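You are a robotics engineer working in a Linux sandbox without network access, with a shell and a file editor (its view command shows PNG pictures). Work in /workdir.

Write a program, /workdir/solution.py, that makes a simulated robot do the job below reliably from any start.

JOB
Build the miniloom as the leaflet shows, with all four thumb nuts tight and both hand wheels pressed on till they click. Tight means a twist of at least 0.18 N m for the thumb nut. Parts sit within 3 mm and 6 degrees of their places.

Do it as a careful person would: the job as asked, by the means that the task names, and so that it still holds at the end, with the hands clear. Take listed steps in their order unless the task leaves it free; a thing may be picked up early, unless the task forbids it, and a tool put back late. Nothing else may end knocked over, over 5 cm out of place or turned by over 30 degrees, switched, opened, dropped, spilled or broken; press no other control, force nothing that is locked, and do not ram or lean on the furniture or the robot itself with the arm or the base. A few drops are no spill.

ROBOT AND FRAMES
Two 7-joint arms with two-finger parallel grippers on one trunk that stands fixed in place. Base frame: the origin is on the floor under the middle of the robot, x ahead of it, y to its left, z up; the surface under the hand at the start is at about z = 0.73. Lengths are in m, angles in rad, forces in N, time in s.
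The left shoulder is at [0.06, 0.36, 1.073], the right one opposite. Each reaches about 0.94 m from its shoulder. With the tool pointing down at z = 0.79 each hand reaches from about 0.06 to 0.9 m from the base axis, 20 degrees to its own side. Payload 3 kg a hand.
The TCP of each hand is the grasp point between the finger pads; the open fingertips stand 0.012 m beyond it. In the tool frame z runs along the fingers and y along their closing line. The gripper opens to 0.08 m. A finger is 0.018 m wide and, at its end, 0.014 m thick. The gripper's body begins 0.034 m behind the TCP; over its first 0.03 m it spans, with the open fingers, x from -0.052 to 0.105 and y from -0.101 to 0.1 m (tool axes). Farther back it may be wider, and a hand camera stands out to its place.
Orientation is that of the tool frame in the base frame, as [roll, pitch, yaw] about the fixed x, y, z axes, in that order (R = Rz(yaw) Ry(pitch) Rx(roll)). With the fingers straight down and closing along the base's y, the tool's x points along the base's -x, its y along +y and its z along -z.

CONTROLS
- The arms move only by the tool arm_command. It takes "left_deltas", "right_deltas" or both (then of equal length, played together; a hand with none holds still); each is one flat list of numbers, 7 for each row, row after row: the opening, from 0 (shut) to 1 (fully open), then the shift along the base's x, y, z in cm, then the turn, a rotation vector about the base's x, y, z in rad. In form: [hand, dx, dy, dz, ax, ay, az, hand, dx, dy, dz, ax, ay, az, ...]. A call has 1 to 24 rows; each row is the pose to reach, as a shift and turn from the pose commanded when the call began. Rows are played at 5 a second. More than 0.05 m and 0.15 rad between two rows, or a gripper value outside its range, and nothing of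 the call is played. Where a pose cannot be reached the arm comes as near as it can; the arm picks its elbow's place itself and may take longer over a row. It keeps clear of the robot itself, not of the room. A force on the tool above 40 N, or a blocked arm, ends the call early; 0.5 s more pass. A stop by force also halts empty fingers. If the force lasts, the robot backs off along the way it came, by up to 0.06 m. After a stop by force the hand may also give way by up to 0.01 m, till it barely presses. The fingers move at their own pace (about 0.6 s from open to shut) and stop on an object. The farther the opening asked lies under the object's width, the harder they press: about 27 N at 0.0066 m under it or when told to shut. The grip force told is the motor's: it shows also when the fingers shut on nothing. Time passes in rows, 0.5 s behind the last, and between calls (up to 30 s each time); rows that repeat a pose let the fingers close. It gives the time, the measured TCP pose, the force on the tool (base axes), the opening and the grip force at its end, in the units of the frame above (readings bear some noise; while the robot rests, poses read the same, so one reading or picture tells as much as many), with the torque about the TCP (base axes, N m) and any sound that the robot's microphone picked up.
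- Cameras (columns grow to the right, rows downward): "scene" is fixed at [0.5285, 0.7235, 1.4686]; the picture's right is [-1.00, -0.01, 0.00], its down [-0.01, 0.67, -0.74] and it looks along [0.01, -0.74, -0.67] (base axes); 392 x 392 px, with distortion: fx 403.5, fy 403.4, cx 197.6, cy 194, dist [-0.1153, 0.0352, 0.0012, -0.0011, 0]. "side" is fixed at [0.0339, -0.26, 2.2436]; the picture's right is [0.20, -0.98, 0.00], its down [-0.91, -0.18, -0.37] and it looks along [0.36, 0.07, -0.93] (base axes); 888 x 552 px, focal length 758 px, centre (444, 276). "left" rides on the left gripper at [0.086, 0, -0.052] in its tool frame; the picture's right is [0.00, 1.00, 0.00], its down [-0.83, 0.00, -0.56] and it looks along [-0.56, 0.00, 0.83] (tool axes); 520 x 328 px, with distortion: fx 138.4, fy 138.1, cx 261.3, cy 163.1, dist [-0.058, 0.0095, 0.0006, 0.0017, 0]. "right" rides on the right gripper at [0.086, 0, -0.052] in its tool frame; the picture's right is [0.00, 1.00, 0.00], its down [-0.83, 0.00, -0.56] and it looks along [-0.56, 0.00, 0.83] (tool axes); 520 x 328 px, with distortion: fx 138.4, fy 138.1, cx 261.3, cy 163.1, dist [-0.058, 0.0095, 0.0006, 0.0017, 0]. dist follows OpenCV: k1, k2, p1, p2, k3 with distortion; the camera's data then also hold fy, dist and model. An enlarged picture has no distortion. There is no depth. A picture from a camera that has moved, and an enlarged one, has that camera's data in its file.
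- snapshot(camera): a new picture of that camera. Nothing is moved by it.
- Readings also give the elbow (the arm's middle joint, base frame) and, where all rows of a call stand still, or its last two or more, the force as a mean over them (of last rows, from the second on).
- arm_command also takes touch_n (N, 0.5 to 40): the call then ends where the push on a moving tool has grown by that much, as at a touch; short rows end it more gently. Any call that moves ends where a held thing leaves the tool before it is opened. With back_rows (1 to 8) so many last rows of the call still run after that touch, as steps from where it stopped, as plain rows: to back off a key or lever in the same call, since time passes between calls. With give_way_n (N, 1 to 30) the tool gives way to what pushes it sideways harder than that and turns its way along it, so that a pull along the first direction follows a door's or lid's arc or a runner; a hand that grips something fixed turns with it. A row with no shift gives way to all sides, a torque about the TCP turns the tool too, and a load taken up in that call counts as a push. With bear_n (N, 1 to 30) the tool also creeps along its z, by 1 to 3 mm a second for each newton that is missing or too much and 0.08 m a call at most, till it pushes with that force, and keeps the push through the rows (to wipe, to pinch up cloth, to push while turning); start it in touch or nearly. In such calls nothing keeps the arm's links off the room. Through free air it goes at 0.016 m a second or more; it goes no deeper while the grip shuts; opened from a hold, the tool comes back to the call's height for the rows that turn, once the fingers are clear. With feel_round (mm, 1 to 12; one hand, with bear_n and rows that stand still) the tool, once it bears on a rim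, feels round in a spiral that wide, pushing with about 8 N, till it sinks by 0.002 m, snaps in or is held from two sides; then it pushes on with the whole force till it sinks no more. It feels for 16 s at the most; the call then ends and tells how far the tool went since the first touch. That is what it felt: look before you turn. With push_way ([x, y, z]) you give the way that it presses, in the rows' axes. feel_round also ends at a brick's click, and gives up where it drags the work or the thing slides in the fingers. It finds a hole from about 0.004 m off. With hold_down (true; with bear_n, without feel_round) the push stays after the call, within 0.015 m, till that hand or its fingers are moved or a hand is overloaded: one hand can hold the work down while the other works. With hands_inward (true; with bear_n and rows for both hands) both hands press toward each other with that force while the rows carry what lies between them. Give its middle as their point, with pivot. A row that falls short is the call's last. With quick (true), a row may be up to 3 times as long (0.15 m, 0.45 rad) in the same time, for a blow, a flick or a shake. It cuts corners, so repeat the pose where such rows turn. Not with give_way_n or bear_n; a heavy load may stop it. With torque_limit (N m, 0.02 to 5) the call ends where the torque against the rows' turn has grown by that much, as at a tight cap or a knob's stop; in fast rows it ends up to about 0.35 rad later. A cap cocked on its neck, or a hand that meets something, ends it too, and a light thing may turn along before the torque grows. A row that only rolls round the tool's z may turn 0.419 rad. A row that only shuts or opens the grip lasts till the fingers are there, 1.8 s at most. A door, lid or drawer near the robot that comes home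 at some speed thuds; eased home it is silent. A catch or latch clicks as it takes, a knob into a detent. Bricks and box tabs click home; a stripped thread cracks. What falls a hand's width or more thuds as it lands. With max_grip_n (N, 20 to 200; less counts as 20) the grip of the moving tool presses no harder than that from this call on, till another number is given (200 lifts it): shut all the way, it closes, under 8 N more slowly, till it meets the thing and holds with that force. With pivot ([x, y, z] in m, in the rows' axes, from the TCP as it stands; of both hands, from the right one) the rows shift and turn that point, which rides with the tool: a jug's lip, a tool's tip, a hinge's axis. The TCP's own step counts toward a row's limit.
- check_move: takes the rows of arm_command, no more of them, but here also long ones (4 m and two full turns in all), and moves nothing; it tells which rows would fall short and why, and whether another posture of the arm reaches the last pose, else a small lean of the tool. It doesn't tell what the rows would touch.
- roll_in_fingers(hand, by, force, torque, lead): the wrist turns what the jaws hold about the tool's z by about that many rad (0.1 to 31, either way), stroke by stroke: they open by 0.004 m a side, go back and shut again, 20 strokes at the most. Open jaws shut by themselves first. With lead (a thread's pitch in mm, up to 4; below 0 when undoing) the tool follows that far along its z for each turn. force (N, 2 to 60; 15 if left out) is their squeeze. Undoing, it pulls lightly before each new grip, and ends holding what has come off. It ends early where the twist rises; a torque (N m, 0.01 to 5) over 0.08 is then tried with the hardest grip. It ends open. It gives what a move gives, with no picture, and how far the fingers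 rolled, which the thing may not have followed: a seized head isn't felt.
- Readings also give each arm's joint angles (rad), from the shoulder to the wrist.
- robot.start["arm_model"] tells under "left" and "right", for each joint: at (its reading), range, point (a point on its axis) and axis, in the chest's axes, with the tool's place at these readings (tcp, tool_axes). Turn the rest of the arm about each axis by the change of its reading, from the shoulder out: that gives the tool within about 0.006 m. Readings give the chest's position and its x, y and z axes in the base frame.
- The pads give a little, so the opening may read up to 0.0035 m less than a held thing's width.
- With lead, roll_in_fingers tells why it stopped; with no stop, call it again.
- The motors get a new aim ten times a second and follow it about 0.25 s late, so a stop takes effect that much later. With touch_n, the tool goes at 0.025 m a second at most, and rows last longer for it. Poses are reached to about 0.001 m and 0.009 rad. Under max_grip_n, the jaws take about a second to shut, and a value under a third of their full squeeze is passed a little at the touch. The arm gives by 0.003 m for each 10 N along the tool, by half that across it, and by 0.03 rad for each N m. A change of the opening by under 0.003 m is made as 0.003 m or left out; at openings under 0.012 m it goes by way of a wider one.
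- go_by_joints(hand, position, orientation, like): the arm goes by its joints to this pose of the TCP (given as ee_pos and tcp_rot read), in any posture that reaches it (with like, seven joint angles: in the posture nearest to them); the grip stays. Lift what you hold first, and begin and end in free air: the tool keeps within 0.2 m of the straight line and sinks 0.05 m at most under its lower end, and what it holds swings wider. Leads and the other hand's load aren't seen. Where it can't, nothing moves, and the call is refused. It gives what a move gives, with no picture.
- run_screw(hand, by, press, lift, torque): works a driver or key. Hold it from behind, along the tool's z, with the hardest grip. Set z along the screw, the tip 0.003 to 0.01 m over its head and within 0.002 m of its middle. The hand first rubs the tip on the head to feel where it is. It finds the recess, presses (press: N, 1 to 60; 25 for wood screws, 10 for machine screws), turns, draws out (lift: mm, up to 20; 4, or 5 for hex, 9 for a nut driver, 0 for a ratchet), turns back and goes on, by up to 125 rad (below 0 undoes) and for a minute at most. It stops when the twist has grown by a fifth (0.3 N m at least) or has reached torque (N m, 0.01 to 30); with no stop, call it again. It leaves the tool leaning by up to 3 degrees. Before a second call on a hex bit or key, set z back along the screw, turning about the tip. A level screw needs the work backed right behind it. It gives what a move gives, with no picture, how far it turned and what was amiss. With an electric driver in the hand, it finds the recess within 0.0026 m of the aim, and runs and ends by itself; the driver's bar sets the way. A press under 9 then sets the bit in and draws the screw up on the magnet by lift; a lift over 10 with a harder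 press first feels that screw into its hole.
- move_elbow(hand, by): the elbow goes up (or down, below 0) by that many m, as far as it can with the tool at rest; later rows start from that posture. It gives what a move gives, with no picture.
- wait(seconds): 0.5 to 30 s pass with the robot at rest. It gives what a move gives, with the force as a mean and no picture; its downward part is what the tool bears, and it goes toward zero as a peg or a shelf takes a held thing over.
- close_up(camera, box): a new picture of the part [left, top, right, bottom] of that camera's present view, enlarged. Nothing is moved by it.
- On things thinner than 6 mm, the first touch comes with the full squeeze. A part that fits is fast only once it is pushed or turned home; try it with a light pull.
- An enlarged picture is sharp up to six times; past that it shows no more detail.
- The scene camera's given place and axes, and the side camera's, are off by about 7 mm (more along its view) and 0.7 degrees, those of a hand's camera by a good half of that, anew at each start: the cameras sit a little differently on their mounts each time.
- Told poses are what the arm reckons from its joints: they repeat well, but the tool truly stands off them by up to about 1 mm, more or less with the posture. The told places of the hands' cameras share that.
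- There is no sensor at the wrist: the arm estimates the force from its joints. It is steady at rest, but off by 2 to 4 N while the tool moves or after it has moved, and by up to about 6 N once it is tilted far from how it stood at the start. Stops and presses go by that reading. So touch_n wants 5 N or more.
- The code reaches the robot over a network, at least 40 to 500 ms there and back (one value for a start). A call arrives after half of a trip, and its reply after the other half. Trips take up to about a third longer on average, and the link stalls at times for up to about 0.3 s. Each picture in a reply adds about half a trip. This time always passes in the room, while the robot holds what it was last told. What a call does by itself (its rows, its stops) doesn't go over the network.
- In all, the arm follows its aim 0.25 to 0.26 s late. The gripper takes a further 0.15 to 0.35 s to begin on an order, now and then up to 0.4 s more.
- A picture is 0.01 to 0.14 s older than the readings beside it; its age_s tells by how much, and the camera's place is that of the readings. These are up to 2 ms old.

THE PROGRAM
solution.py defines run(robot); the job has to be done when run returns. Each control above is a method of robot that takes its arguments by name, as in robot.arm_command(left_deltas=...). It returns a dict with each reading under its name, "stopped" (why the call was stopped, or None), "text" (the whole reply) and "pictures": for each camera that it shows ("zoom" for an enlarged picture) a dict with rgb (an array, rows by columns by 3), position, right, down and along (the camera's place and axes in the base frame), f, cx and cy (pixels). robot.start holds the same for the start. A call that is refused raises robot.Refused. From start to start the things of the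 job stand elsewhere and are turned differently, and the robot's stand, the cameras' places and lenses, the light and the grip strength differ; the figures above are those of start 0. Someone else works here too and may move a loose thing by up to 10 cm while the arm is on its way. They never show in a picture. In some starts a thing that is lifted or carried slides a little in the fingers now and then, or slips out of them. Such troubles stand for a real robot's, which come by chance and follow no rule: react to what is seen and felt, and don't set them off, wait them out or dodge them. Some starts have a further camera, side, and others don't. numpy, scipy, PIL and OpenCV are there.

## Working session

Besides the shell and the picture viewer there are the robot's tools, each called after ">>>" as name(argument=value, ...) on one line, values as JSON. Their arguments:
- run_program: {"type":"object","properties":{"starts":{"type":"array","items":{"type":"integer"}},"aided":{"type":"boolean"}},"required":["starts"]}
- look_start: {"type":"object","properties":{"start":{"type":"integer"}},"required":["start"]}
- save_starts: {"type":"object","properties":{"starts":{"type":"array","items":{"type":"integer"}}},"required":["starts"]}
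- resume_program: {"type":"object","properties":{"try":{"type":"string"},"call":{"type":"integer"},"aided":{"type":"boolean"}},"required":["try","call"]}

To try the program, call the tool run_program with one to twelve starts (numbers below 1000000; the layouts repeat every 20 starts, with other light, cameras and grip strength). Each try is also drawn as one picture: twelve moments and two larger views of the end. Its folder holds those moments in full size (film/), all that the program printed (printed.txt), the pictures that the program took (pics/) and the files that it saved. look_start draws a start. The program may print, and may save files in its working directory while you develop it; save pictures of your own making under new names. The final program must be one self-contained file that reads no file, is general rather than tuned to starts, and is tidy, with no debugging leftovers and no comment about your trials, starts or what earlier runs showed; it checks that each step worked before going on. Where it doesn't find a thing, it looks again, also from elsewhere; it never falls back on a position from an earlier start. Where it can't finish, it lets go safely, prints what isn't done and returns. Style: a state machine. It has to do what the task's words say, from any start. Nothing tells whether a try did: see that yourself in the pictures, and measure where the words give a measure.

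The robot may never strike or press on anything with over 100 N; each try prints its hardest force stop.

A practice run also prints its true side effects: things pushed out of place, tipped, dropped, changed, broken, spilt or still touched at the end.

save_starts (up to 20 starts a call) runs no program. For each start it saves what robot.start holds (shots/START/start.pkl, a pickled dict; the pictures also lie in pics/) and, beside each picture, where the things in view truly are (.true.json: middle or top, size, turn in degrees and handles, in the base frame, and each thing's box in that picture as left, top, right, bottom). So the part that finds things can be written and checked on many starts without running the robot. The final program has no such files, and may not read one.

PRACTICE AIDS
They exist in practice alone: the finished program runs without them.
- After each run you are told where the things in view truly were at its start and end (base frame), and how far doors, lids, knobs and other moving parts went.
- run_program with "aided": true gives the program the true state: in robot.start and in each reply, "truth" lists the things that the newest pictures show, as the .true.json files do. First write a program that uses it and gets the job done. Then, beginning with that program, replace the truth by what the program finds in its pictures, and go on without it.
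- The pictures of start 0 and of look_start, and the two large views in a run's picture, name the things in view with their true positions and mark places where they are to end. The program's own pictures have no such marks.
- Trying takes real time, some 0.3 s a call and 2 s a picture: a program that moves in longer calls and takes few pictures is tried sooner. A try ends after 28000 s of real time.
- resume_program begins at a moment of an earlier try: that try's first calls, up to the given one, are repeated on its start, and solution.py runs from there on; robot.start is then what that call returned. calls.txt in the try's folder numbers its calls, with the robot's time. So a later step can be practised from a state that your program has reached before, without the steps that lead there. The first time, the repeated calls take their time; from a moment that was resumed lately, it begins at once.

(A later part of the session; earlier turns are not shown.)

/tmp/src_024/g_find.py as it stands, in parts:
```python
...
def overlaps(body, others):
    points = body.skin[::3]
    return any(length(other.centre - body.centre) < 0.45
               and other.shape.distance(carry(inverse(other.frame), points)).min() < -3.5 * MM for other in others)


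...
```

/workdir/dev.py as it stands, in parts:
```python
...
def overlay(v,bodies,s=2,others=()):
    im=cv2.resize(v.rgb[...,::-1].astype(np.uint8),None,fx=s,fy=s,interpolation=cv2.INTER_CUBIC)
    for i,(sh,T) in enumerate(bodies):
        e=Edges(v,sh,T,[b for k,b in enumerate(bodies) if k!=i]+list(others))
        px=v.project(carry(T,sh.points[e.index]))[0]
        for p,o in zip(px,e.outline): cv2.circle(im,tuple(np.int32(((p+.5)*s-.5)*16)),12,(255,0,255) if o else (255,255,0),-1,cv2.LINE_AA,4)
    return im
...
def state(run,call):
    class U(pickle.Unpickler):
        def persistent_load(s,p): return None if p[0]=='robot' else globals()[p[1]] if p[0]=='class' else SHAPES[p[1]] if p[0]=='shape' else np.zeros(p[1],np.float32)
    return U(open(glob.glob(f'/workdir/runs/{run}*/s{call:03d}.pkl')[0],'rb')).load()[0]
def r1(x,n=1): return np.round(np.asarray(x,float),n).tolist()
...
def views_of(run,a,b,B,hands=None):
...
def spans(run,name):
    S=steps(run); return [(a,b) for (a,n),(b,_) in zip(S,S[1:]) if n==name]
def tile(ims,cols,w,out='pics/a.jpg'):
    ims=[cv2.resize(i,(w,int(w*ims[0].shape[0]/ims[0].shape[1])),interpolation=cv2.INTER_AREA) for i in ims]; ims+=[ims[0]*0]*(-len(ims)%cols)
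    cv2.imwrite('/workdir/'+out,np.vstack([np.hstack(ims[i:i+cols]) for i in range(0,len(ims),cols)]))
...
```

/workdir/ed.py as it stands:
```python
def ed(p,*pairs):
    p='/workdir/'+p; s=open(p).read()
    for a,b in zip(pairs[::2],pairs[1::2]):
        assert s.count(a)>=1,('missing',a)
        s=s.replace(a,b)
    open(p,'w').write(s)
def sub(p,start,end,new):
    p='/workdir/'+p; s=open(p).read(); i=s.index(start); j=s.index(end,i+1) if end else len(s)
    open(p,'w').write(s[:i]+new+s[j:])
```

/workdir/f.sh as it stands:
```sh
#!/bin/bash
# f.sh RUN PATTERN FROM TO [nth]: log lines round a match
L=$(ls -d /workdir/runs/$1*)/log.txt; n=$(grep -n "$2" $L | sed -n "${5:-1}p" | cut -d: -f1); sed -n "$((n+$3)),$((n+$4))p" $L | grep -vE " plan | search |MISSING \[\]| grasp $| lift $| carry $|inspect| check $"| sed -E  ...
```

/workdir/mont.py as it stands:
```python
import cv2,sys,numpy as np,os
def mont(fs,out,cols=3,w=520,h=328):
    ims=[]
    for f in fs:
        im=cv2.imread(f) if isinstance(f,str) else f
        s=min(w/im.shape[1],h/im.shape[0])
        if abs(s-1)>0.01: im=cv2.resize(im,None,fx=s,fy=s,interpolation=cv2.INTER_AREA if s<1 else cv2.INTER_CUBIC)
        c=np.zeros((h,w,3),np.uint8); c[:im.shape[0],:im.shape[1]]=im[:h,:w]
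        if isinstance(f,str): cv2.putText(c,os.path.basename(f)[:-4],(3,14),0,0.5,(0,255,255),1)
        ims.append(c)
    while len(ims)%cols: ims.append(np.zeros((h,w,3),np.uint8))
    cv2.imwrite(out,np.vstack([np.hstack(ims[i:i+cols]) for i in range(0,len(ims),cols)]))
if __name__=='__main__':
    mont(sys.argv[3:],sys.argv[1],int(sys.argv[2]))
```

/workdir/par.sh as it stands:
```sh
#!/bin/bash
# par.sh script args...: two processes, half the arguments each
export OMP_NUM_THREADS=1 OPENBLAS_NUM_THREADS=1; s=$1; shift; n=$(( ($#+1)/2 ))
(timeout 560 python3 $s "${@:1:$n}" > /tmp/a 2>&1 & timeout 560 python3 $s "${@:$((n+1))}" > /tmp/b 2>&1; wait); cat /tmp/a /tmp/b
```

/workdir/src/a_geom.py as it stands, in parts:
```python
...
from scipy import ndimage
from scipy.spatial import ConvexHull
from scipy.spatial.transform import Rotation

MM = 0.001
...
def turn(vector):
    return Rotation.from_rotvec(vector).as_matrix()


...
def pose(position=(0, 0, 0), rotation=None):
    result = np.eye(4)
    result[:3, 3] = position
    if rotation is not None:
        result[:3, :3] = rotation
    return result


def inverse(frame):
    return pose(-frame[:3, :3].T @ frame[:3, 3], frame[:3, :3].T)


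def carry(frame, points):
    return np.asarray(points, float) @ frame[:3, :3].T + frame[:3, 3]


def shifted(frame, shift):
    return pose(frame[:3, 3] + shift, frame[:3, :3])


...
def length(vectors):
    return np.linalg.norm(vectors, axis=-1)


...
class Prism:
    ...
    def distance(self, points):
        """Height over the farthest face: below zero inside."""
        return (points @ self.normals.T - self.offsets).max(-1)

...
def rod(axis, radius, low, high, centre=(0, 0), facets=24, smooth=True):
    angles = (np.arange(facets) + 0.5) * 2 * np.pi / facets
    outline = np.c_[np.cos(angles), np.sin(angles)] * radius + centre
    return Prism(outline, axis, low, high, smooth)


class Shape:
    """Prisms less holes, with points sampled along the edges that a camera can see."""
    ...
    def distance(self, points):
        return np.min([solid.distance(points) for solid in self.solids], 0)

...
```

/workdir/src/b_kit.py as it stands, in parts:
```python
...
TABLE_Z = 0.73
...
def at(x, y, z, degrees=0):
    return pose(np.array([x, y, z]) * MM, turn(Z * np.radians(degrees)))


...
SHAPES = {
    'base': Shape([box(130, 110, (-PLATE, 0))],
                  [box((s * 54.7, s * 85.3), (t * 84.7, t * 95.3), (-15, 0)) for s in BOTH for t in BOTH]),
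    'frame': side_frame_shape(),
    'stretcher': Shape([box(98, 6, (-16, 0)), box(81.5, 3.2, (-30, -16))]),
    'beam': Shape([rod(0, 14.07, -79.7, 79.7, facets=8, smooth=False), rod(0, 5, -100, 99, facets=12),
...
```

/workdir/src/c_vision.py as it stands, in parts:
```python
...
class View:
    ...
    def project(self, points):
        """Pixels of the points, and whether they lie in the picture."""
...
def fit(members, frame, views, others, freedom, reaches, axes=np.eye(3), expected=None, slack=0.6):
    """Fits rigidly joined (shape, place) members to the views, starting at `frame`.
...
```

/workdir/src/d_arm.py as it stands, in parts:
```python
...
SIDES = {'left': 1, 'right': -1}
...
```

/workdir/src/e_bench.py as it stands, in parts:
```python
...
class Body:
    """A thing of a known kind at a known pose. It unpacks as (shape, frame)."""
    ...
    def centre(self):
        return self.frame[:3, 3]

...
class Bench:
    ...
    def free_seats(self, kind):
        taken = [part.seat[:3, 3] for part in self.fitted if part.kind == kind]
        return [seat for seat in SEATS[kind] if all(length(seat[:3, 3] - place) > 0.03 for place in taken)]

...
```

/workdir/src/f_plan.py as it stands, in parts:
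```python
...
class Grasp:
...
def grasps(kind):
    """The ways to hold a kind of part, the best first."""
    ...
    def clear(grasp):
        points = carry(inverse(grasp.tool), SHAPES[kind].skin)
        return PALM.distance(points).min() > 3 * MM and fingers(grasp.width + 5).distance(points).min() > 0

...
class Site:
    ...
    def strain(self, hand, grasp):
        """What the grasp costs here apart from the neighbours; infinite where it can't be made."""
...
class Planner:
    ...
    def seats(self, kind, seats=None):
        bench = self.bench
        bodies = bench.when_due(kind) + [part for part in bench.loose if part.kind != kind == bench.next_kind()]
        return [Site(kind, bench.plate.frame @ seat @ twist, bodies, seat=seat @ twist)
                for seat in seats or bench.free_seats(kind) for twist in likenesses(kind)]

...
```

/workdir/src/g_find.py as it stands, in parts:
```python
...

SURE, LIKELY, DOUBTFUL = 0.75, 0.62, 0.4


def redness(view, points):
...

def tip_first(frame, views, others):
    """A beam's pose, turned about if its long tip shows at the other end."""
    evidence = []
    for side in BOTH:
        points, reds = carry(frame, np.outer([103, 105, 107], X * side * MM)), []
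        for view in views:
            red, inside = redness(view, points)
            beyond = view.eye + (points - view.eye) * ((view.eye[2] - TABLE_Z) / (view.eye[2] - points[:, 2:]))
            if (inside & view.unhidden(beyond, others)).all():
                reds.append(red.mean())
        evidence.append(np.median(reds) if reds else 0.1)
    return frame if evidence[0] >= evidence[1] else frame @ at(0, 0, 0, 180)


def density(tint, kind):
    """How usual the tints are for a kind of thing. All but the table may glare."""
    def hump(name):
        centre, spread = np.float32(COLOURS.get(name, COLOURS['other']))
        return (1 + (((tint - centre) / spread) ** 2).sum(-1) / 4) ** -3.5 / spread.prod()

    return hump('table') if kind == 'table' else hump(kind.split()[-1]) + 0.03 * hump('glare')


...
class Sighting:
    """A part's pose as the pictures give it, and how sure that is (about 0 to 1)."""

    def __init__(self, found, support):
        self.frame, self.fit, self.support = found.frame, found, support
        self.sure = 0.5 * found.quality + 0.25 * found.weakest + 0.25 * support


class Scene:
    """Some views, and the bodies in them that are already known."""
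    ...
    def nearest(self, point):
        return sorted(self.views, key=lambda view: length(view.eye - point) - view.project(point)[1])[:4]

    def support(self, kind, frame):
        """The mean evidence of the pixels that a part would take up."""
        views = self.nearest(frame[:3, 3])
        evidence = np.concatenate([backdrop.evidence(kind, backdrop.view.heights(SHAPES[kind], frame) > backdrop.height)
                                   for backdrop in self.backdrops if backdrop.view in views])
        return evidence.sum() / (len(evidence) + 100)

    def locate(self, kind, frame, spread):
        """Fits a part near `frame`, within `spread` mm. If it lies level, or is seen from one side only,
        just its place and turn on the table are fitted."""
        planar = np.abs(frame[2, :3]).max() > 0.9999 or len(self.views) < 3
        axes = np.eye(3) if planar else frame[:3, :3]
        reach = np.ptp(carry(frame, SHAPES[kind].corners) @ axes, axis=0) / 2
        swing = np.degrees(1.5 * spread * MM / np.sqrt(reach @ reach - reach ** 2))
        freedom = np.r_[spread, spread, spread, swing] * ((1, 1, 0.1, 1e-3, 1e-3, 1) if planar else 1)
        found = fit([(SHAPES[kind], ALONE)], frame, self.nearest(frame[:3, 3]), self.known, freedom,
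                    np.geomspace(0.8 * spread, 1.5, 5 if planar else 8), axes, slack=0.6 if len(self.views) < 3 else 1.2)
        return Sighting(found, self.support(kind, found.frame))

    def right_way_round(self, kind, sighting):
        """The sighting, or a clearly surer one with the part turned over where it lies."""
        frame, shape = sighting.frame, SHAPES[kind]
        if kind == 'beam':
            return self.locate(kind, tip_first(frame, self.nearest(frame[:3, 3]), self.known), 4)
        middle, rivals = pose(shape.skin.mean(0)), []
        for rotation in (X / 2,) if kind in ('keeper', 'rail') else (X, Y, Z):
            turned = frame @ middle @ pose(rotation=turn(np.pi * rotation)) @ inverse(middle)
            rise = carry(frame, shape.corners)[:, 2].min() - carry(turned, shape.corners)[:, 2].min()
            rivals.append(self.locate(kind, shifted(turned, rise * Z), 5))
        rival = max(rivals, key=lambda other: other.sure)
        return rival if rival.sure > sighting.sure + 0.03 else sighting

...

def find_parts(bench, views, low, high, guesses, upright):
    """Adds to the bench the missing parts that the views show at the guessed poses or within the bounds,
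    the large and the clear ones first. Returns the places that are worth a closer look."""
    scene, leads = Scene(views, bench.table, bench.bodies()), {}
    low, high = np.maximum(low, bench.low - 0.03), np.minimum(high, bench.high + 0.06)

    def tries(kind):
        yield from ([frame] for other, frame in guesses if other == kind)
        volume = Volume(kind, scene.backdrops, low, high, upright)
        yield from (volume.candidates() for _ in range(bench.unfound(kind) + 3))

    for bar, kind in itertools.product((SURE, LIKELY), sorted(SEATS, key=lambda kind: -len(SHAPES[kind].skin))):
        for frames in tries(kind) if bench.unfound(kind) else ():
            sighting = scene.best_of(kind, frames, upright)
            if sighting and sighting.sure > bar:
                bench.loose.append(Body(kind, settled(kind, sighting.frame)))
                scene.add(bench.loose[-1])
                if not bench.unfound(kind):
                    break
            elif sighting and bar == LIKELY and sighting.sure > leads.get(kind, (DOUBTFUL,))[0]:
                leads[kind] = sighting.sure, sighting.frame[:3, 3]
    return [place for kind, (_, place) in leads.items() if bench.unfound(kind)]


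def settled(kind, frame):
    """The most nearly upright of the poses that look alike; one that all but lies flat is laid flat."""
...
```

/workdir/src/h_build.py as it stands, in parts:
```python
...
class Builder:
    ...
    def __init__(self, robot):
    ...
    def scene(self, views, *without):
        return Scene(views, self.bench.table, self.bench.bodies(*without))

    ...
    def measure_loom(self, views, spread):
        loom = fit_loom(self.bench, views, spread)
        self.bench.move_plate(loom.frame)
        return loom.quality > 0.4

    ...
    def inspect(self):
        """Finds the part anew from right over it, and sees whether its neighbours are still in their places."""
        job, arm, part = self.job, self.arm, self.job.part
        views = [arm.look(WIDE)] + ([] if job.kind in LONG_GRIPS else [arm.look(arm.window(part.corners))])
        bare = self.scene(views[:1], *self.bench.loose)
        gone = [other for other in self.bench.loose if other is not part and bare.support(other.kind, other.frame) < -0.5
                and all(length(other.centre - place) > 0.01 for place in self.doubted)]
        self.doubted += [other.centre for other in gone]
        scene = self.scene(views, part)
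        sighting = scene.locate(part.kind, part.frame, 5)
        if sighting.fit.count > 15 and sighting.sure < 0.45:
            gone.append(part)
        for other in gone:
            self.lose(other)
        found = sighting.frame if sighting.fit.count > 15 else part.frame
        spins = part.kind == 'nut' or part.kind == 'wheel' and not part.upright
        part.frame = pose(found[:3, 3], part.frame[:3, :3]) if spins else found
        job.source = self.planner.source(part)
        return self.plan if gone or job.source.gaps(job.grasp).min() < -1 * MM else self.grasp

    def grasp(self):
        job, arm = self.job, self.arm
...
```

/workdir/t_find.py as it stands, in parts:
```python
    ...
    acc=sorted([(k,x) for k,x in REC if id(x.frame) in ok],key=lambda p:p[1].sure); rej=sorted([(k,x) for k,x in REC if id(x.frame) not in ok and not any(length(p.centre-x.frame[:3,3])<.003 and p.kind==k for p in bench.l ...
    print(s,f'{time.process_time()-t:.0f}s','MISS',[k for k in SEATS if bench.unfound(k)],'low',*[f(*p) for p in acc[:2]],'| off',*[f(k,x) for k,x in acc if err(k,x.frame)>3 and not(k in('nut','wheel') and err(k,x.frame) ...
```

```bash
cd /workdir && cp -r src /tmp/src_027 && python3 - <<'E'
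from ed import *
sub('src/g_find.py','def tip_first','def density','')
sub('src/g_find.py','    def right_way_round','def find_parts','''    def at_rest(self, kind, frame, spread):
        """A sighting near `frame`, laid flat if it nearly is. It is the less sure the more it floats or sinks in."""
        sighting = self.locate(kind, frame, spread)
        flat = settled(kind, sighting.frame)
        if length(flat[2] - sighting.frame[2]) > 0.03 or abs(flat[2, 3] - sighting.frame[2, 3]) > MM:
            sighting = self.locate(kind, flat, 3)
        sighting.frame = settled(kind, sighting.frame)
        skin = Body(kind, sighting.frame).skin
        gaps = [max(body.shape.distance(carry(inverse(body.frame), skin)).min(), 0) for body in self.known]
        sighting.sure -= np.clip(0.05 * (abs(min(gaps + [skin[:, 2].min() - TABLE_Z])) / MM - 1.5), 0, 0.3)
        return sighting

    def tip_shows(self, frame):
        """The evidence for bright metal where a beam in this pose has its long tip."""
        points, evidence = carry(frame, np.outer([103, 105, 107], X * MM)), []
        for backdrop in self.backdrops:
            pixels, inside = backdrop.view.project(points)
            if backdrop.view in self.nearest(frame[:3, 3]) and inside.all():
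                pixels = tuple(np.int32(np.round(pixels)).T[::-1])
                if (backdrop.height[pixels] < points[:, 2]).all():
                    evidence.append(backdrop.evidence('rail', pixels).mean())
        return np.median(evidence) if evidence else 0

    def right_way_round(self, kind, sighting):
        """The sighting, or a surer one with the part turned over where it lies."""
        frame, shape = sighting.frame, SHAPES[kind]
        if kind == 'beam':
            return self.at_rest(kind, max((frame, frame @ at(0, 0, 0, 180)), key=self.tip_shows), 4)
        middle, rivals = pose(shape.skin.mean(0)), []
        for rotation in (X / 2,) if kind in ('keeper', 'rail') else (X, Y, Z):
            turned = frame @ middle @ pose(rotation=turn(np.pi * rotation)) @ inverse(middle)
            rise = carry(frame, shape.corners)[:, 2].min() - carry(turned, shape.corners)[:, 2].min()
            rivals.append(self.at_rest(kind, shifted(turned, rise * Z), 5))
        rival = max(rivals, key=lambda other: other.sure)
        return rival if rival.sure > sighting.sure + 0.015 else sighting

    def best_of(self, kind, frames, upright):
        """The surest sighting from any of these poses that does not run into a known body, or None."""
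        sightings = [self.at_rest(kind, frame, 7) for frame in frames]
        best = max((sighting for sighting in sightings if not overlaps(Body(kind, sighting.frame), self.known)),
                   key=lambda sighting: sighting.sure, default=None)
        return self.right_way_round(kind, best) if best and (kind == 'beam' or not upright) else best


''')
ed('src/g_find.py','Body(kind, settled(kind, sighting.frame)))','Body(kind, sighting.frame))')
ed('src/a_geom.py','from scipy.spatial import ConvexHull\n','')
E
cat > t_drop.py <<'E'
from dev import *
import time
REC=[]; _b=Scene.best_of; ALL=[]; _a=Scene.at_rest
def ar(s,k,f,sp):
    x=_a(s,k,f,sp); ALL.append((k,x)); return x
Scene.at_rest=ar
def bo(s,k,f,l):
    r=_b(s,k,f,l); REC.append((k,len(f),r)); return r
Scene.best_of=bo
for arg in sys.argv[1:]:
    r,a=arg.split(':'); a,b=next(p for p in spans(r,'search') if p[0]>=int(a)); B=state(r,a); V=views_of(r,a,b,B); bench=B.bench; REC.clear(); ALL.clear()
    c=B.leads[0][:2]; n=len(bench.loose); t=time.process_time(); old=state(r,b).bench.loose[n:]
    length(c-bench.plate.centre[:2])<.2 and B.measure_loom(V,6); find_parts(bench,V,c-.28,c+.28,B.guesses+bench.rests,False)
    out=[]
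    for p in bench.loose[n:]:
        s=max(x.sure for k,x in ALL if x.frame is p.frame); ax=0 if p.kind=='wheel' else 2
        other=max([x.sure for k,x in ALL if k==p.kind and length(x.frame[:3,3]-p.centre)<.05 and (abs if k in('rail','keeper') else float)(x.frame[:3,ax]@p.frame[:3,ax])<.7]+[0])
        o=next((o for o in old if o.kind==p.kind),None)
        out.append(f"{p.kind} {s:.2f}/{other:.2f} up {r1(p.frame[2,:3],2)} "+('NEW' if o is None else 'same' if length(o.frame[2]-p.frame[2])<.06 and length(o.centre-p.centre)<.002 else f"WAS {r1(o.frame[2,:3],2)} d{length(o.centre-p.centre)*1e3:.0f}"))
    print(arg[9:],f'{time.process_time()-t:.0f}s',*out,*[f'LOST {o.kind} {r1(o.centre*1e3,0)} {max([x.sure for k,x in ALL if k==o.kind]+[0]):.2f}' for o in old if all(p.kind!=o.kind for p in bench.loose[n:])],flush=True)
    P=bench.loose[n:] or [Body(k,x.frame) for k,m,x in sorted([q for q in REC if q[2]],key=lambda q:-q[2].sure)[:1]]
    v=sorted(V,key=lambda v:length(v.eye[:2]-c))[1]; im=overlay(v,[tuple(p) for p in P],2,bench.fitted); cv2.putText(im,arg+' '+str(len(bench.loose)-n),(5,30),0,1,(0,0,255),2); cv2.imwrite(f"/tmp/d_{arg.replace(':','_')}.jpg",im)
E
for r in $(ls runs | grep ^027); do awk -v r=$r '/DROP/{d=1} /^[0-9]/{ if(d){print r":"$1; d=0} }' runs/$r/log.txt; done > /tmp/drops; wc -l /tmp/drops; ./par.sh t_drop.py $(cat /tmp/drops)
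```

```text
58 /tmp/drops
49:90 6s frame 0.81/0.00 up [0.0, 0.87, 0.49] same
50:90 6s frame 0.89/0.00 up [-0.0, -0.0, 1.0] same
50:142 1s stretcher 0.77/0.64 up [-0.0, 0.0, 1.0] same
50:207 1s beam 0.82/0.00 up [-0.0, 0.0, 1.0] same
50:269 3s keeper 0.94/0.77 up [0.1, -0.16, 0.98] same
50:333 3s rail 0.97/0.66 up [-0.0, -0.0, 1.0] same
50:466 4s nut 0.77/0.68 up [-0.0, -0.0, 1.0] same
51:81 6s frame 0.78/0.20 up [0.0, 0.9, 0.43] same
52:64 3s beam 0.88/0.00 up [-0.26, -0.23, 0.94] same
52:180 4s beam 0.88/0.00 up [-0.26, -0.23, 0.94] same
52:297 1s rail 0.96/0.56 up [0.0, 0.0, 1.0] same
52:813 3s heddle 0.89/0.00 up [-0.0, 0.0, 1.0] same
53:103 1s stretcher 0.81/0.61 up [-0.0, 0.0, 1.0] same
53:177 3s beam 0.88/0.00 up [-0.0, -0.0, 1.0] same
53:270 3s keeper 0.82/0.70 up [-0.0, -0.0, 1.0] same
53:316 1s rail 0.80/0.48 up [0.0, 0.0, 1.0] same
53:547 4s nut 0.89/0.79 up [-0.14, 0.66, 0.74] same
53:803 1s wheel 0.80/0.80 up [0.0, 0.0, 1.0] same
54:101 1s stretcher 0.91/0.50 up [-0.0, -0.0, 1.0] same
54:262 1s rail 0.89/0.51 up [-0.0, -0.0, 1.0] same
54:306 3s nut 0.86/0.81 up [-0.0, -0.0, 1.0] same
54:764 8s
54:930 4s block 0.85/0.59 up [-0.01, -0.99, -0.13] same
54:1042 4s heddle 0.88/0.00 up [-0.02, 0.24, 0.97] same
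55:64 3s stretcher 0.80/0.52 up [-0.13, 0.99, 0.03] same
55:110 3s stretcher 0.80/0.52 up [-0.13, 0.99, 0.03] same
55:288 3s rail 0.91/0.69 up [-0.0, -0.0, 1.0] same
55:851 8s block 0.69/0.38 up [0.0, -0.0, 1.0] same
55:912 1s heddle 0.84/0.00 up [-0.0, 0.0, 1.0] same
56:103 11s stretcher 0.69/0.66 up [-0.0, -1.0, 0.0] same
57:83 5s frame 0.93/0.00 up [0.0, -0.0, 1.0] same
57:155 0s beam 0.83/0.00 up [-0.0, -0.0, 1.0] same
57:261 3s keeper 0.87/0.70 up [0.0, 0.0, 1.0] same
57:336 1s rail 0.95/0.52 up [0.0, 0.0, 1.0] same
57:784 11s
57:1049 1s block 0.90/0.51 up [0.0, -0.0, 1.0] same
57:1114 3s heddle 0.85/0.00 up [0.02, -0.24, 0.97] same
58:59 1s frame 0.89/0.00 up [-0.0, 0.0, 1.0] same
58:141 4s stretcher 0.95/0.54 up [0.01, 0.86, -0.52] same
58:224 1s beam 0.79/0.00 up [-0.0, 0.0, 1.0] same
58:323 3s keeper 0.78/0.40 up [-0.0, 0.97, 0.25] same
58:404 3s rail 0.92/0.69 up [-0.07, 0.56, 0.82] same
58:511 1s nut 0.88/0.65 up [-0.0, -0.0, 1.0] same
58:880 8s wheel 0.85/0.65 up [-0.86, 0.0, 0.5] same
58:1013 3s block 0.90/0.51 up [-0.0, -0.0, 1.0] same
58:1082 1s heddle 0.84/0.00 up [-0.0, 0.0, 1.0] same
59:62 1s frame 0.86/0.00 up [-0.0, -0.0, 1.0] same
59:245 0s rail 0.86/0.48 up [0.0, 0.0, 1.0] same
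59:666 4s wheel 0.87/0.74 up [-1.0, 0.0, 0.0] same
59:803 1s block 0.91/0.51 up [-0.0, -0.0, 1.0] same
59:869 4s heddle 0.92/0.00 up [0.0, -1.0, -0.0] same
63:83 5s frame 0.89/0.00 up [-0.0, -1.0, -0.0] same
63:206 1s beam 0.88/0.00 up [-0.0, 0.0, 1.0] same
63:270 1s keeper 0.87/0.62 up [0.0, 0.0, 1.0] same
63:314 3s rail 0.83/0.53 up [0.0, 0.0, 1.0] same
63:389 1s nut 0.88/0.64 up [0.0, -0.0, 1.0] same
63:920 3s block 0.83/0.56 up [-0.0, -1.0, -0.0] same
63:1031 3s heddle 0.92/0.00 up [0.01, 0.97, 0.24] same
```

```bash
cd /workdir; cat > /tmp/t_insp.py <<'E'
from dev import *
for r in sys.argv[1:]:
    out=[]
    for a,b in spans(r,'inspect'):
        if not os.path.exists(f'runs/{r}/s{a:03d}.pkl'): continue
        B=state(r,a); p=B.job.part
        if p.kind=='nut' or p.kind=='wheel' and not p.upright:
            S=B.scene(views_of(r,a,b,B),p); s=S.locate(p.kind,p.frame,5); sh=p.shape
            t=s.frame@pose(rotation=turn(np.pi*Y)); t=shifted(t,Z*(carry(s.frame,sh.corners)[:,2].min()-carry(t,sh.corners)[:,2].min()))
            q=S.locate(p.kind,t,5); out.append(f"{p.kind[0]}{a}:{s.sure*100:.0f}/{q.sure*100:.0f}"+('' if abs(p.frame[2,:3]).max()>.99 else 'T'))
    print(r[9:],*out,flush=True)
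E
./par.sh /tmp/t_insp.py $(ls runs | grep ^027); ./par.sh t_drop.py 027_start53:912 $(grep -A1 "recover" runs/027_start50/log.txt | grep -E "^[0-9]+ .* recover" | awk '$1>470{print "027_start50:"$1}')
```

```text
49
50 n368:95/64 n454:90/59 n483:88/59 n501:94/63 n599:80/45 n615:-2/-8 n757:78/48 n774:86/58 n866:90/71 n914:87/58 n939:91/63 n966:81/55 n991:91/60 n1016:90/62 n1037:89/60 n1061:92/60 n1089:91/62 n1112:90/61 n1135:72/41 n1159:92/62 n1186:88/60
51
52 n332:87/61 n415:85/57 n497:96/61 n579:77/43 n598:87/58
53 n369:80/51 n451:94/61 n538:89/57 n562:90/71T n582:81/16T n607:96/63 n690:95/58 n706:90/62 w902:83/74T w929:58/76
54 n297:93/62 n321:77/75 n491:85/56 n571:94/61 n653:93/63
55 n322:94/63 n402:68/39 n496:92/66 n512:85/58 n593:92/59 n614:88/56
56
57 n391:87/58 n473:92/61 n552:95/63 n635:86/56 w889:-5/-3T
58 n502:86/57 n525:85/56 n608:85/55 n689:92/62 n770:89/57 n788:91/64
59 n300:87/58 n394:93/58 n475:94/61 n559:94/56 n576:75/44 w744:81/61
63 n379:84/56 n405:93/63 n487:94/63 n583:92/61 n689:88/59
53:912 3s wheel 0.84/0.61 up [1.0, -0.0, 0.0] WAS [-1.0, 0.0, -0.0] d6
50:488 3s nut 0.90/0.69 up [0.0, 0.0, 1.0] same
50:878 1s nut 0.88/0.66 up [0.0, 0.0, 1.0] same
50:924 1s nut 0.86/0.65 up [0.0, 0.0, 1.0] same
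50:951 1s nut 0.87/0.66 up [0.0, 0.0, 1.0] same
50:976 1s nut 0.87/0.65 up [0.0, 0.0, 1.0] same
50:1001 0s nut 0.86/0.65 up [0.0, 0.0, 1.0] same
50:1022 1s nut 0.85/0.64 up [0.0, 0.0, 1.0] same
50:1047 1s nut 0.86/0.65 up [0.0, 0.0, 1.0] same
50:1073 1s nut 0.85/0.65 up [0.0, 0.0, 1.0] same
50:1099 1s nut 0.86/0.65 up [0.0, 0.0, 1.0] same
50:1122 1s nut 0.86/0.65 up [0.0, 0.0, 1.0] same
50:1145 1s nut 0.85/0.65 up [0.0, 0.0, 1.0] same
50:1171 1s nut 0.86/0.65 up [0.0, 0.0, 1.0] same
50:1365 15s
```

```bash
cd /workdir && cat > /tmp/t.py <<'E'
from dev import *
r='027_start54'; B=state(r,321); p=B.job.part
S=B.scene(views_of(r,321,323,B),p); S4=B.scene(views_of(r,306,318,B),p)
for R in (7,7.5,8,8.5):
  for h in (-2,-1):
    SHAPES['nut']=Shape([rod(2,12.7,h,6),rod(2,R,-6,h,facets=16)],[rod(2,3.3,-6,6,facets=16)])
    t=p.frame@pose(rotation=turn(np.pi*Y)); print(R,h,[r1([s.locate('nut',f,5).sure for f in (p.frame,t)],2) for s in (S,S4)])
E
python3 /tmp/t.py; cat t_why.py; python3 t_why.py 027_start50:936 2>&1 | tail -20; ./f.sh 027_start50 "^924 " -8 12
```

```text
7 -2 [[0.77, 0.75], [0.86, 0.79]]
7 -1 [[0.76, 0.7], [0.87, 0.78]]
7.5 -2 [[0.77, 0.76], [0.86, 0.8]]
7.5 -1 [[0.76, 0.7], [0.87, 0.79]]
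8 -2 [[0.77, 0.77], [0.86, 0.81]]
8 -1 [[0.76, 0.72], [0.87, 0.8]]
8.5 -2 [[0.77, 0.76], [0.86, 0.83]]
8.5 -1 [[0.76, 0.74], [0.87, 0.82]]
from dev import *
import time
for a in sys.argv[1:]:
    run,call=a.split(':'); B=state(run,int(call)); b=B.bench; P=B.planner; k=b.next_kind()
    print(a,k,'barred',len(P.barred))
    for part in b.loose:
        if part.kind!=k: continue
        print(' part',r1((part.centre-b.origin[:3,3])*1e3,0),r1(part.frame[:3,:3].T,2),part.upright)
        src=P.source(part); rows={}
        for g in grasps(k)+pinches(k)+rough_grasps(k,part.frame,headings(k,part.frame)[0]):
            for h in SIDES:
                s=src.strain(h,g)
                if s<np.inf:
                    gp=src.gaps(g); key=(h,g.width,tuple(bd.kind for bd,x in zip(src.bodies,gp) if x<0)); rows.setdefault(key,[]).append(gp.min())
        for key,v in rows.items(): print('   ',key,len(v),round(max(v)*1e3,1))
    t=time.time(); j=P.next_transfer(k); print(' ->',j and (j.hand,j.kind,round(j.cost,1),j.target.seat is not None,bool(j.sequel)),round(time.time()-t,1))
Traceback (most recent call last):
  File "/workdir/t_why.py", line 4, in <module>
    run,call=a.split(':'); B=state(run,int(call)); b=B.bench; P=B.planner; k=b.next_kind()
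                             ~~~~~^^^^^^^^^^^^^^^
  File "/workdir/dev.py", line 31, in state
    return U(open(glob.glob(f'/workdir/runs/{run}*/s{call:03d}.pkl')[0],'rb')).load()[0]
                  ~~~~~~~~~~~~~~~~~~~~~~~~~~~~~~~~~~~~~~~~~~~~~~~~~~^^^
IndexError: list index out of range
910 t1980 approach == right nut mid -0 pitch -0 cost 3.5 from [-103 -262 -14] to [-102 -262 -14] ASIDE
   locate nut [0.87 0.85 0.96] [0.6 -0 0.1 0 -0 2.8]
922 t2027 lay_down short 39.6 err [-0.4 0.3 0 -1.6 -4 3.6] F [1.6 -2.2 1.4] w 25.2
924 t2032 recover  q [0.3 0.4 -0.1 2.6 0.3 0.1 -0.1]
   cand nut False [0.86 0.86 0.9] [454 -298 736] [-0 0 1]
935 t2048 approach == right nut mid 0 pitch -0 cost 3.5 from [-102 -263 -14] to [-102 -262 -14] ASIDE
   locate nut [0.91 0.9 0.97] [-0.1 -0.1 0.1 -0 -0 23.9]
949 t2107 lay_down short 39.7 err [-0.1 -0.2 0 5.6 -2 -2] F [0.1 -0.6 2.2] w 25.2
```

```bash
cd /workdir && cat > /tmp/t.py <<'E'
from dev import *
r='027_start50'; B=state(r,935); b=B.bench
for p in b.loose: print(p.kind,r1((p.centre-b.origin[:3,3])*1e3,0),r1(p.frame[2,:3],2))
print([r1(s[:3,3]*1e3) for s in b.free_seats('nut')], [(h,r1((t[:3,3]-b.origin[:3,3])*1e3,0)) for h,t in B.planner.barred])
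for s in B.planner.seats('nut')[:1]:
    print({(h,tuple(x.kind for x,g in zip(s.bodies,s.gaps(gr)) if g<0)) for gr in grasps('nut') for h in SIDES if s.strain(h,gr)<99})
r='027_start54'; B=state(r,321); p=B.job.part
V=views_of(r,321,323,B); S=B.scene(V,p); t=S.locate('nut',p.frame@pose(rotation=turn(np.pi*Y)),5); s=S.locate('nut',p.frame,5)
print(t.fit.quality,t.fit.weakest,t.support,s.fit.quality,s.fit.weakest,s.support,t.frame[2,3])
tile([overlay(V[1],[(SHAPES['nut'],x.frame)],2) for x in (s,t)],2,600)
E
python3 /tmp/t.py
```

```text
heddle [105.0, -403.0, 65.0] [0.0, 0.0, 1.0]
block [-188.0, 109.0, -11.0] [0.0, -0.0, 1.0]
wheel [-155.0, 378.0, 11.0] [0.0, 0.0, 1.0]
wheel [-155.0, -392.0, 11.0] [0.0, -0.0, 1.0]
block [74.0, 136.0, 150.0] [-0.16, -0.08, 0.98]
nut [-102.0, -263.0, -14.0] [0.0, 0.0, 1.0]
[[108.0, 90.0, 94.0]] []
{('right', ('block',)), ('left', ('block',))}
0.696496399898772 0.663730764812512 0.9475204 0.7305480919077291 0.7138930623769858 0.92351294 0.7360515466888145
```

View /workdir/pics/a.jpg

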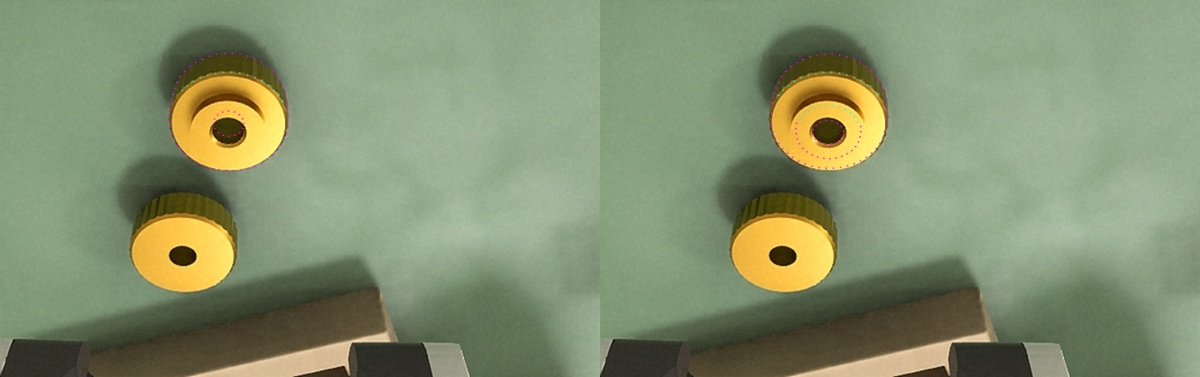

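```bash
cd /workdir && python3 - <<'E'
from ed import *
ed('src/g_find.py','''        return Sighting(found, self.support(kind, found.frame))
''','''        collar_up = kind == 'nut' and found.frame[2, 2] < -0.9
        return Sighting(found, self.support(kind, found.frame), FAINT_EDGES * collar_up)
''','''    def __init__(self, found, support):
        self.frame, self.fit, self.support = found.frame, found, support
        self.sure = 0.5 * found.quality + 0.25 * found.weakest + 0.25 * support
''','''    def __init__(self, found, support, allowance):
        self.frame, self.fit, self.support = found.frame, found, support
        self.sure = 0.5 * found.quality + 0.25 * found.weakest + 0.25 * support + allowance
''','SURE, LIKELY, DOUBTFUL = 0.75, 0.62, 0.4\n','SURE, LIKELY, DOUBTFUL = 0.75, 0.62, 0.4\nFAINT_EDGES = 0.09\n')
ed('src/h_build.py','''        found = sighting.frame if sighting.fit.count > 15 else part.frame
        spins = part.kind == 'nut' or part.kind == 'wheel' and not part.upright
''','''        found = sighting.frame if sighting.fit.count > 15 else part.frame
        spins = part.kind == 'nut' or part.kind == 'wheel' and not part.upright
        turned = scene.right_way_round(part.kind, sighting).frame if spins and not gone else found
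        if turned[2, :3] @ found[2, :3] < -0.9 and np.abs(found[2, :3]).max() > 0.99:
            part.frame = turned
            return self.plan
''')
E
cat > /tmp/t.py <<'E'
from dev import *
for r,c in (('027_start49',90),('027_start51',81)):
    a,b=next(p for p in spans(r,'search') if p[0]>=c); B=state(r,b); p=B.bench.loose[-1]; o=B.bench.origin[:3,3]
    print(r1((p.centre-o)*1e3,0),r1(p.frame[:3,:3].T,2),[r1((carry(p.frame,np.array(q)*MM)-o)*1e3,0) for q in ((0,8,0),(0,-8,0),(0,8,66),(0,-8,66),(70,0,-13))])
tile([cv2.imread(f'/tmp/d_027_start{x}.jpg') for x in ('49_90','51_81')],2,700)
E
python3 /tmp/t.py; grep -n "stop:" runs/027_start49/log.txt runs/027_start51/log.txt | cut -c1-170 | head -8; ./f.sh 027_start51 DROP 0 14
```

```text
[16.0, 145.0, -9.0] [[1.0, -0.03, 0.0], [0.01, 0.49, 0.87], [-0.03, -0.87, 0.49]] [[16.0, 149.0, -2.0], [16.0, 142.0, -16.0], [14.0, 92.0, 30.0], [14.0, 84.0, 16.0], [86.0, 154.0, -15.0]]
[22.0, 149.0, -10.0] [[1.0, 0.01, 0.0], [-0.0, 0.43, 0.9], [0.01, -0.9, 0.43]] [[22.0, 153.0, -3.0], [22.0, 146.0, -18.0], [23.0, 93.0, 25.0], [23.0, 86.0, 11.0], [92.0, 162.0, -16.0]]
runs/027_start49/log.txt:19:   stop: stopped in row 6 (right hand): the force on the tool changed by as much as was asked; the commanded pose now l
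runs/027_start49/log.txt:21:   stop: stopped in row 3 (right hand): it sank and bears again, or is held from two sides; the commanded pose is now t
runs/027_start49/log.txt:30:   stop: stopped in row 9 (right hand): the force on the tool changed by as much as was asked; the commanded pose now l
runs/027_start49/log.txt:56:   stop: stopped in row 1 (right hand): the force on the tool passed its limit at 40 N (the readings are from after the
runs/027_start49/log.txt:70:   stop: stopped in row 1 (right hand): the force on the tool passed its limit at 70 N (the readings are from after the
runs/027_start49/log.txt:94:   stop: stopped in row 2 (right hand): the force on the tool passed its limit at 55 N (the readings are from after the
runs/027_start49/log.txt:107:   stop: stopped in row 1 (right hand): the force on the tool passed its limit at 62 N (the readings are from after the
runs/027_start49/log.txt:120:   stop: stopped in row 2 (right hand): the force on the tool passed its limit at 63 N (the readings are from after the
   DROP frame sight [-0 153 119]
81 t152 recover  q [0.3 0.6 0.2 1.8 -0.2 0.8 -2.6]
   loom [0.53 0.22] 1574 [0.5 -1.9 -0.1 -0.7 -0.8 -0.4]
   cand frame False [0.78 0.91 0.42] [677 64 740] [0 0.9 0.43]
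93 t173 approach == right frame mid -0 pitch 0 cost 5.8 from [22 149 -10] to [108 -492 -10] ASIDE
   locate frame [0.8 0.87 0.65] [-0.8 0.9 -0.3 0 0 6.1]
103 t201 recover  q [0.5 0.9 0.1 1.4 -0.1 0.8 0.6]
```

View /workdir/pics/a.jpg

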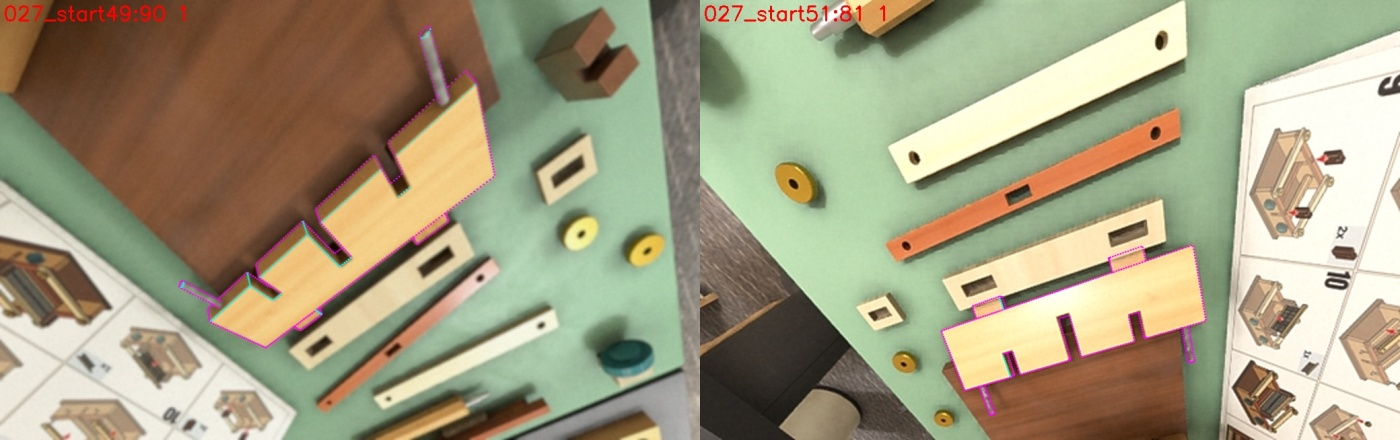

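```bash
cd /workdir; ./f.sh 027_start50 "DROP nut" 0 12; cat > /tmp/t.py <<'E'
from dev import *
for arg in sys.argv[1:]:
    r,c=arg.split(':'); r='027_start'+r
    a,b=next(p for p in spans(r,'search') if p[0]>=int(c)); B=state(r,b); V=views_of(r,a,b,B); out=[]
    for p in B.bench.fitted:
        if p.kind=='block':
            s=B.scene(V,p).locate(p.kind,p.frame,3); out.append(r1([s.sure,s.fit.quality,s.support,length(s.frame[:3,3]-p.centre)*1e3,s.fit.count],2))
    print(arg,r1((state(r,a).leads[0]-B.bench.plate.centre)*1e3,0),out)
E
./par.sh /tmp/t.py 55:912 52:813 54:1042 57:1114 58:1082 59:869 63:1031 55:851 57:1049 58:1013;  ./f.sh 027_start55 "DROP heddle" 0 34 | grep -v "held\|loom"
```

```text
   DROP nut align [-114 -87 132]
466 t914 recover  q [0.3 0.1 0.2 2.6 -0 0.5 -1]
   loom [0.73 0.64] 1925 [-6.2 0.9 0.8 2.7 0.3 0.1]
   cand nut False [0.78 0.85 0.64] [444 -94 841] [0.02 -0.09 1]
479 t935 approach == left nut mid 0 pitch 0 cost 1.2 from [-14 443 -14] to [-114 -89 95] 
   locate nut [0.88 0.88 0.97] [0.2 -0.1 0.1 -0 -0 6.2]
488 t956 recover  q [-0.3 0.5 0.1 2.4 -0.3 0.2 -1.2]
55:912 [-0.0, 0.0, 236.0] [[0.77, 0.91, 0.41, 0.64, 169.0], [0.68, 0.87, 0.23, 0.36, 229.0]]
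52:813 [106.0, -407.0, 159.0] [[0.0, 0.0, 0.0, 0.0, 0.0], [0.0, 0.0, 0.0, 0.0, 0.0]]
54:1042 [60.0, -405.0, 235.0] [[0.0, 0.0, 0.0, 0.0, 0.0], [0.0, 0.0, 0.0, 0.0, 0.0]]
57:1114 [110.0, -410.0, 185.0] [[0.0, 0.0, 0.0, 0.0, 0.0], [0.0, 0.0, 0.0, 0.0, 0.0]]
58:1082 [0.0, 1.0, 222.0] [[0.73, 0.9, 0.29, 0.09, 210.0], [0.7, 0.86, 0.35, 0.52, 177.0]]
59:869 [45.0, -240.0, 235.0] [[0.75, 0.94, 0.2, 2.24, 157.0], [0.0, 0.0, 0.0, 0.0, 0.0]]
63:1031 [39.0, -213.0, 235.0] [[0.71, 0.94, 0.02, 2.59, 237.0], [0.0, 0.0, 0.0, 0.0, 0.0]]
55:851 [1.0, -91.0, 106.0] []
57:1049 [-110.0, -308.0, 84.0] []
58:1013 [-14.0, -195.0, 110.0] []
   DROP heddle sight [-1 -20 231]
912 t1899 recover  q [0.8 0.1 -0.1 2.2 0 0.8 -0.9]
   cand heddle False [0.84 0.89 0.7] [454 21 883] [-0 0 1]
925 t1928 approach == left heddle mid -25 pitch 0 cost 0.5 from [-1 6 133] to [-1 5 132] 
   locate heddle [0.94 1 0.87] [0.2 0.9 0.1 -0 -0 -0.1]
933 t1943 sight short 20.8 err [-0.2 1.9 0 -1.4 1.2 -2.6] F [-1.1 1.2 -8.6] w 7.4
936 t1946 align short 99.2 err [0.7 -0.7 0 -14.3 1.4 0.1] F [-1.2 -0.9 0.3] w 7.4
938 t1949 insert short 82.8 err [0.2 -0.4 0 -7.2 -3.1 -0.6] F [-0.5 -1.3 1.4] w 7.4 q [0.6 0 0 2.3 -0 0.8 -0.9]
   stop: stopped in row 22 (left hand): touch
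      at [1.2 -0.7 29.2]
   feel: the left tool went since the first touch: [-0.0003 0.0032 -0.0052] | stops so far: 1 the hardest at 40 N | stopped in row 3 (left hand): it s
      at [0.5 2.8 24.3]
   feel: the left tool went since the first touch: [0.0006 0.0011 -0.0101] | stops so far: 1 the hardest at 40 N | stopped in row 3 (left hand): it sa
      at [1.4 3.6 12.7]
944 t1971 align short 90.6 err [0.6 3.9 0 -126.9 -1.4 17.1] F [-1 -1.5 0.5] w 7.4
946 t1974 insert short 83.0 err [0.8 -0.3 0 -2.9 -3.1 0.4] F [-1 -0.9 0.7] w 7.4 q [0.7 0.1 0 2.2 -0.2 1 -0.7]
```

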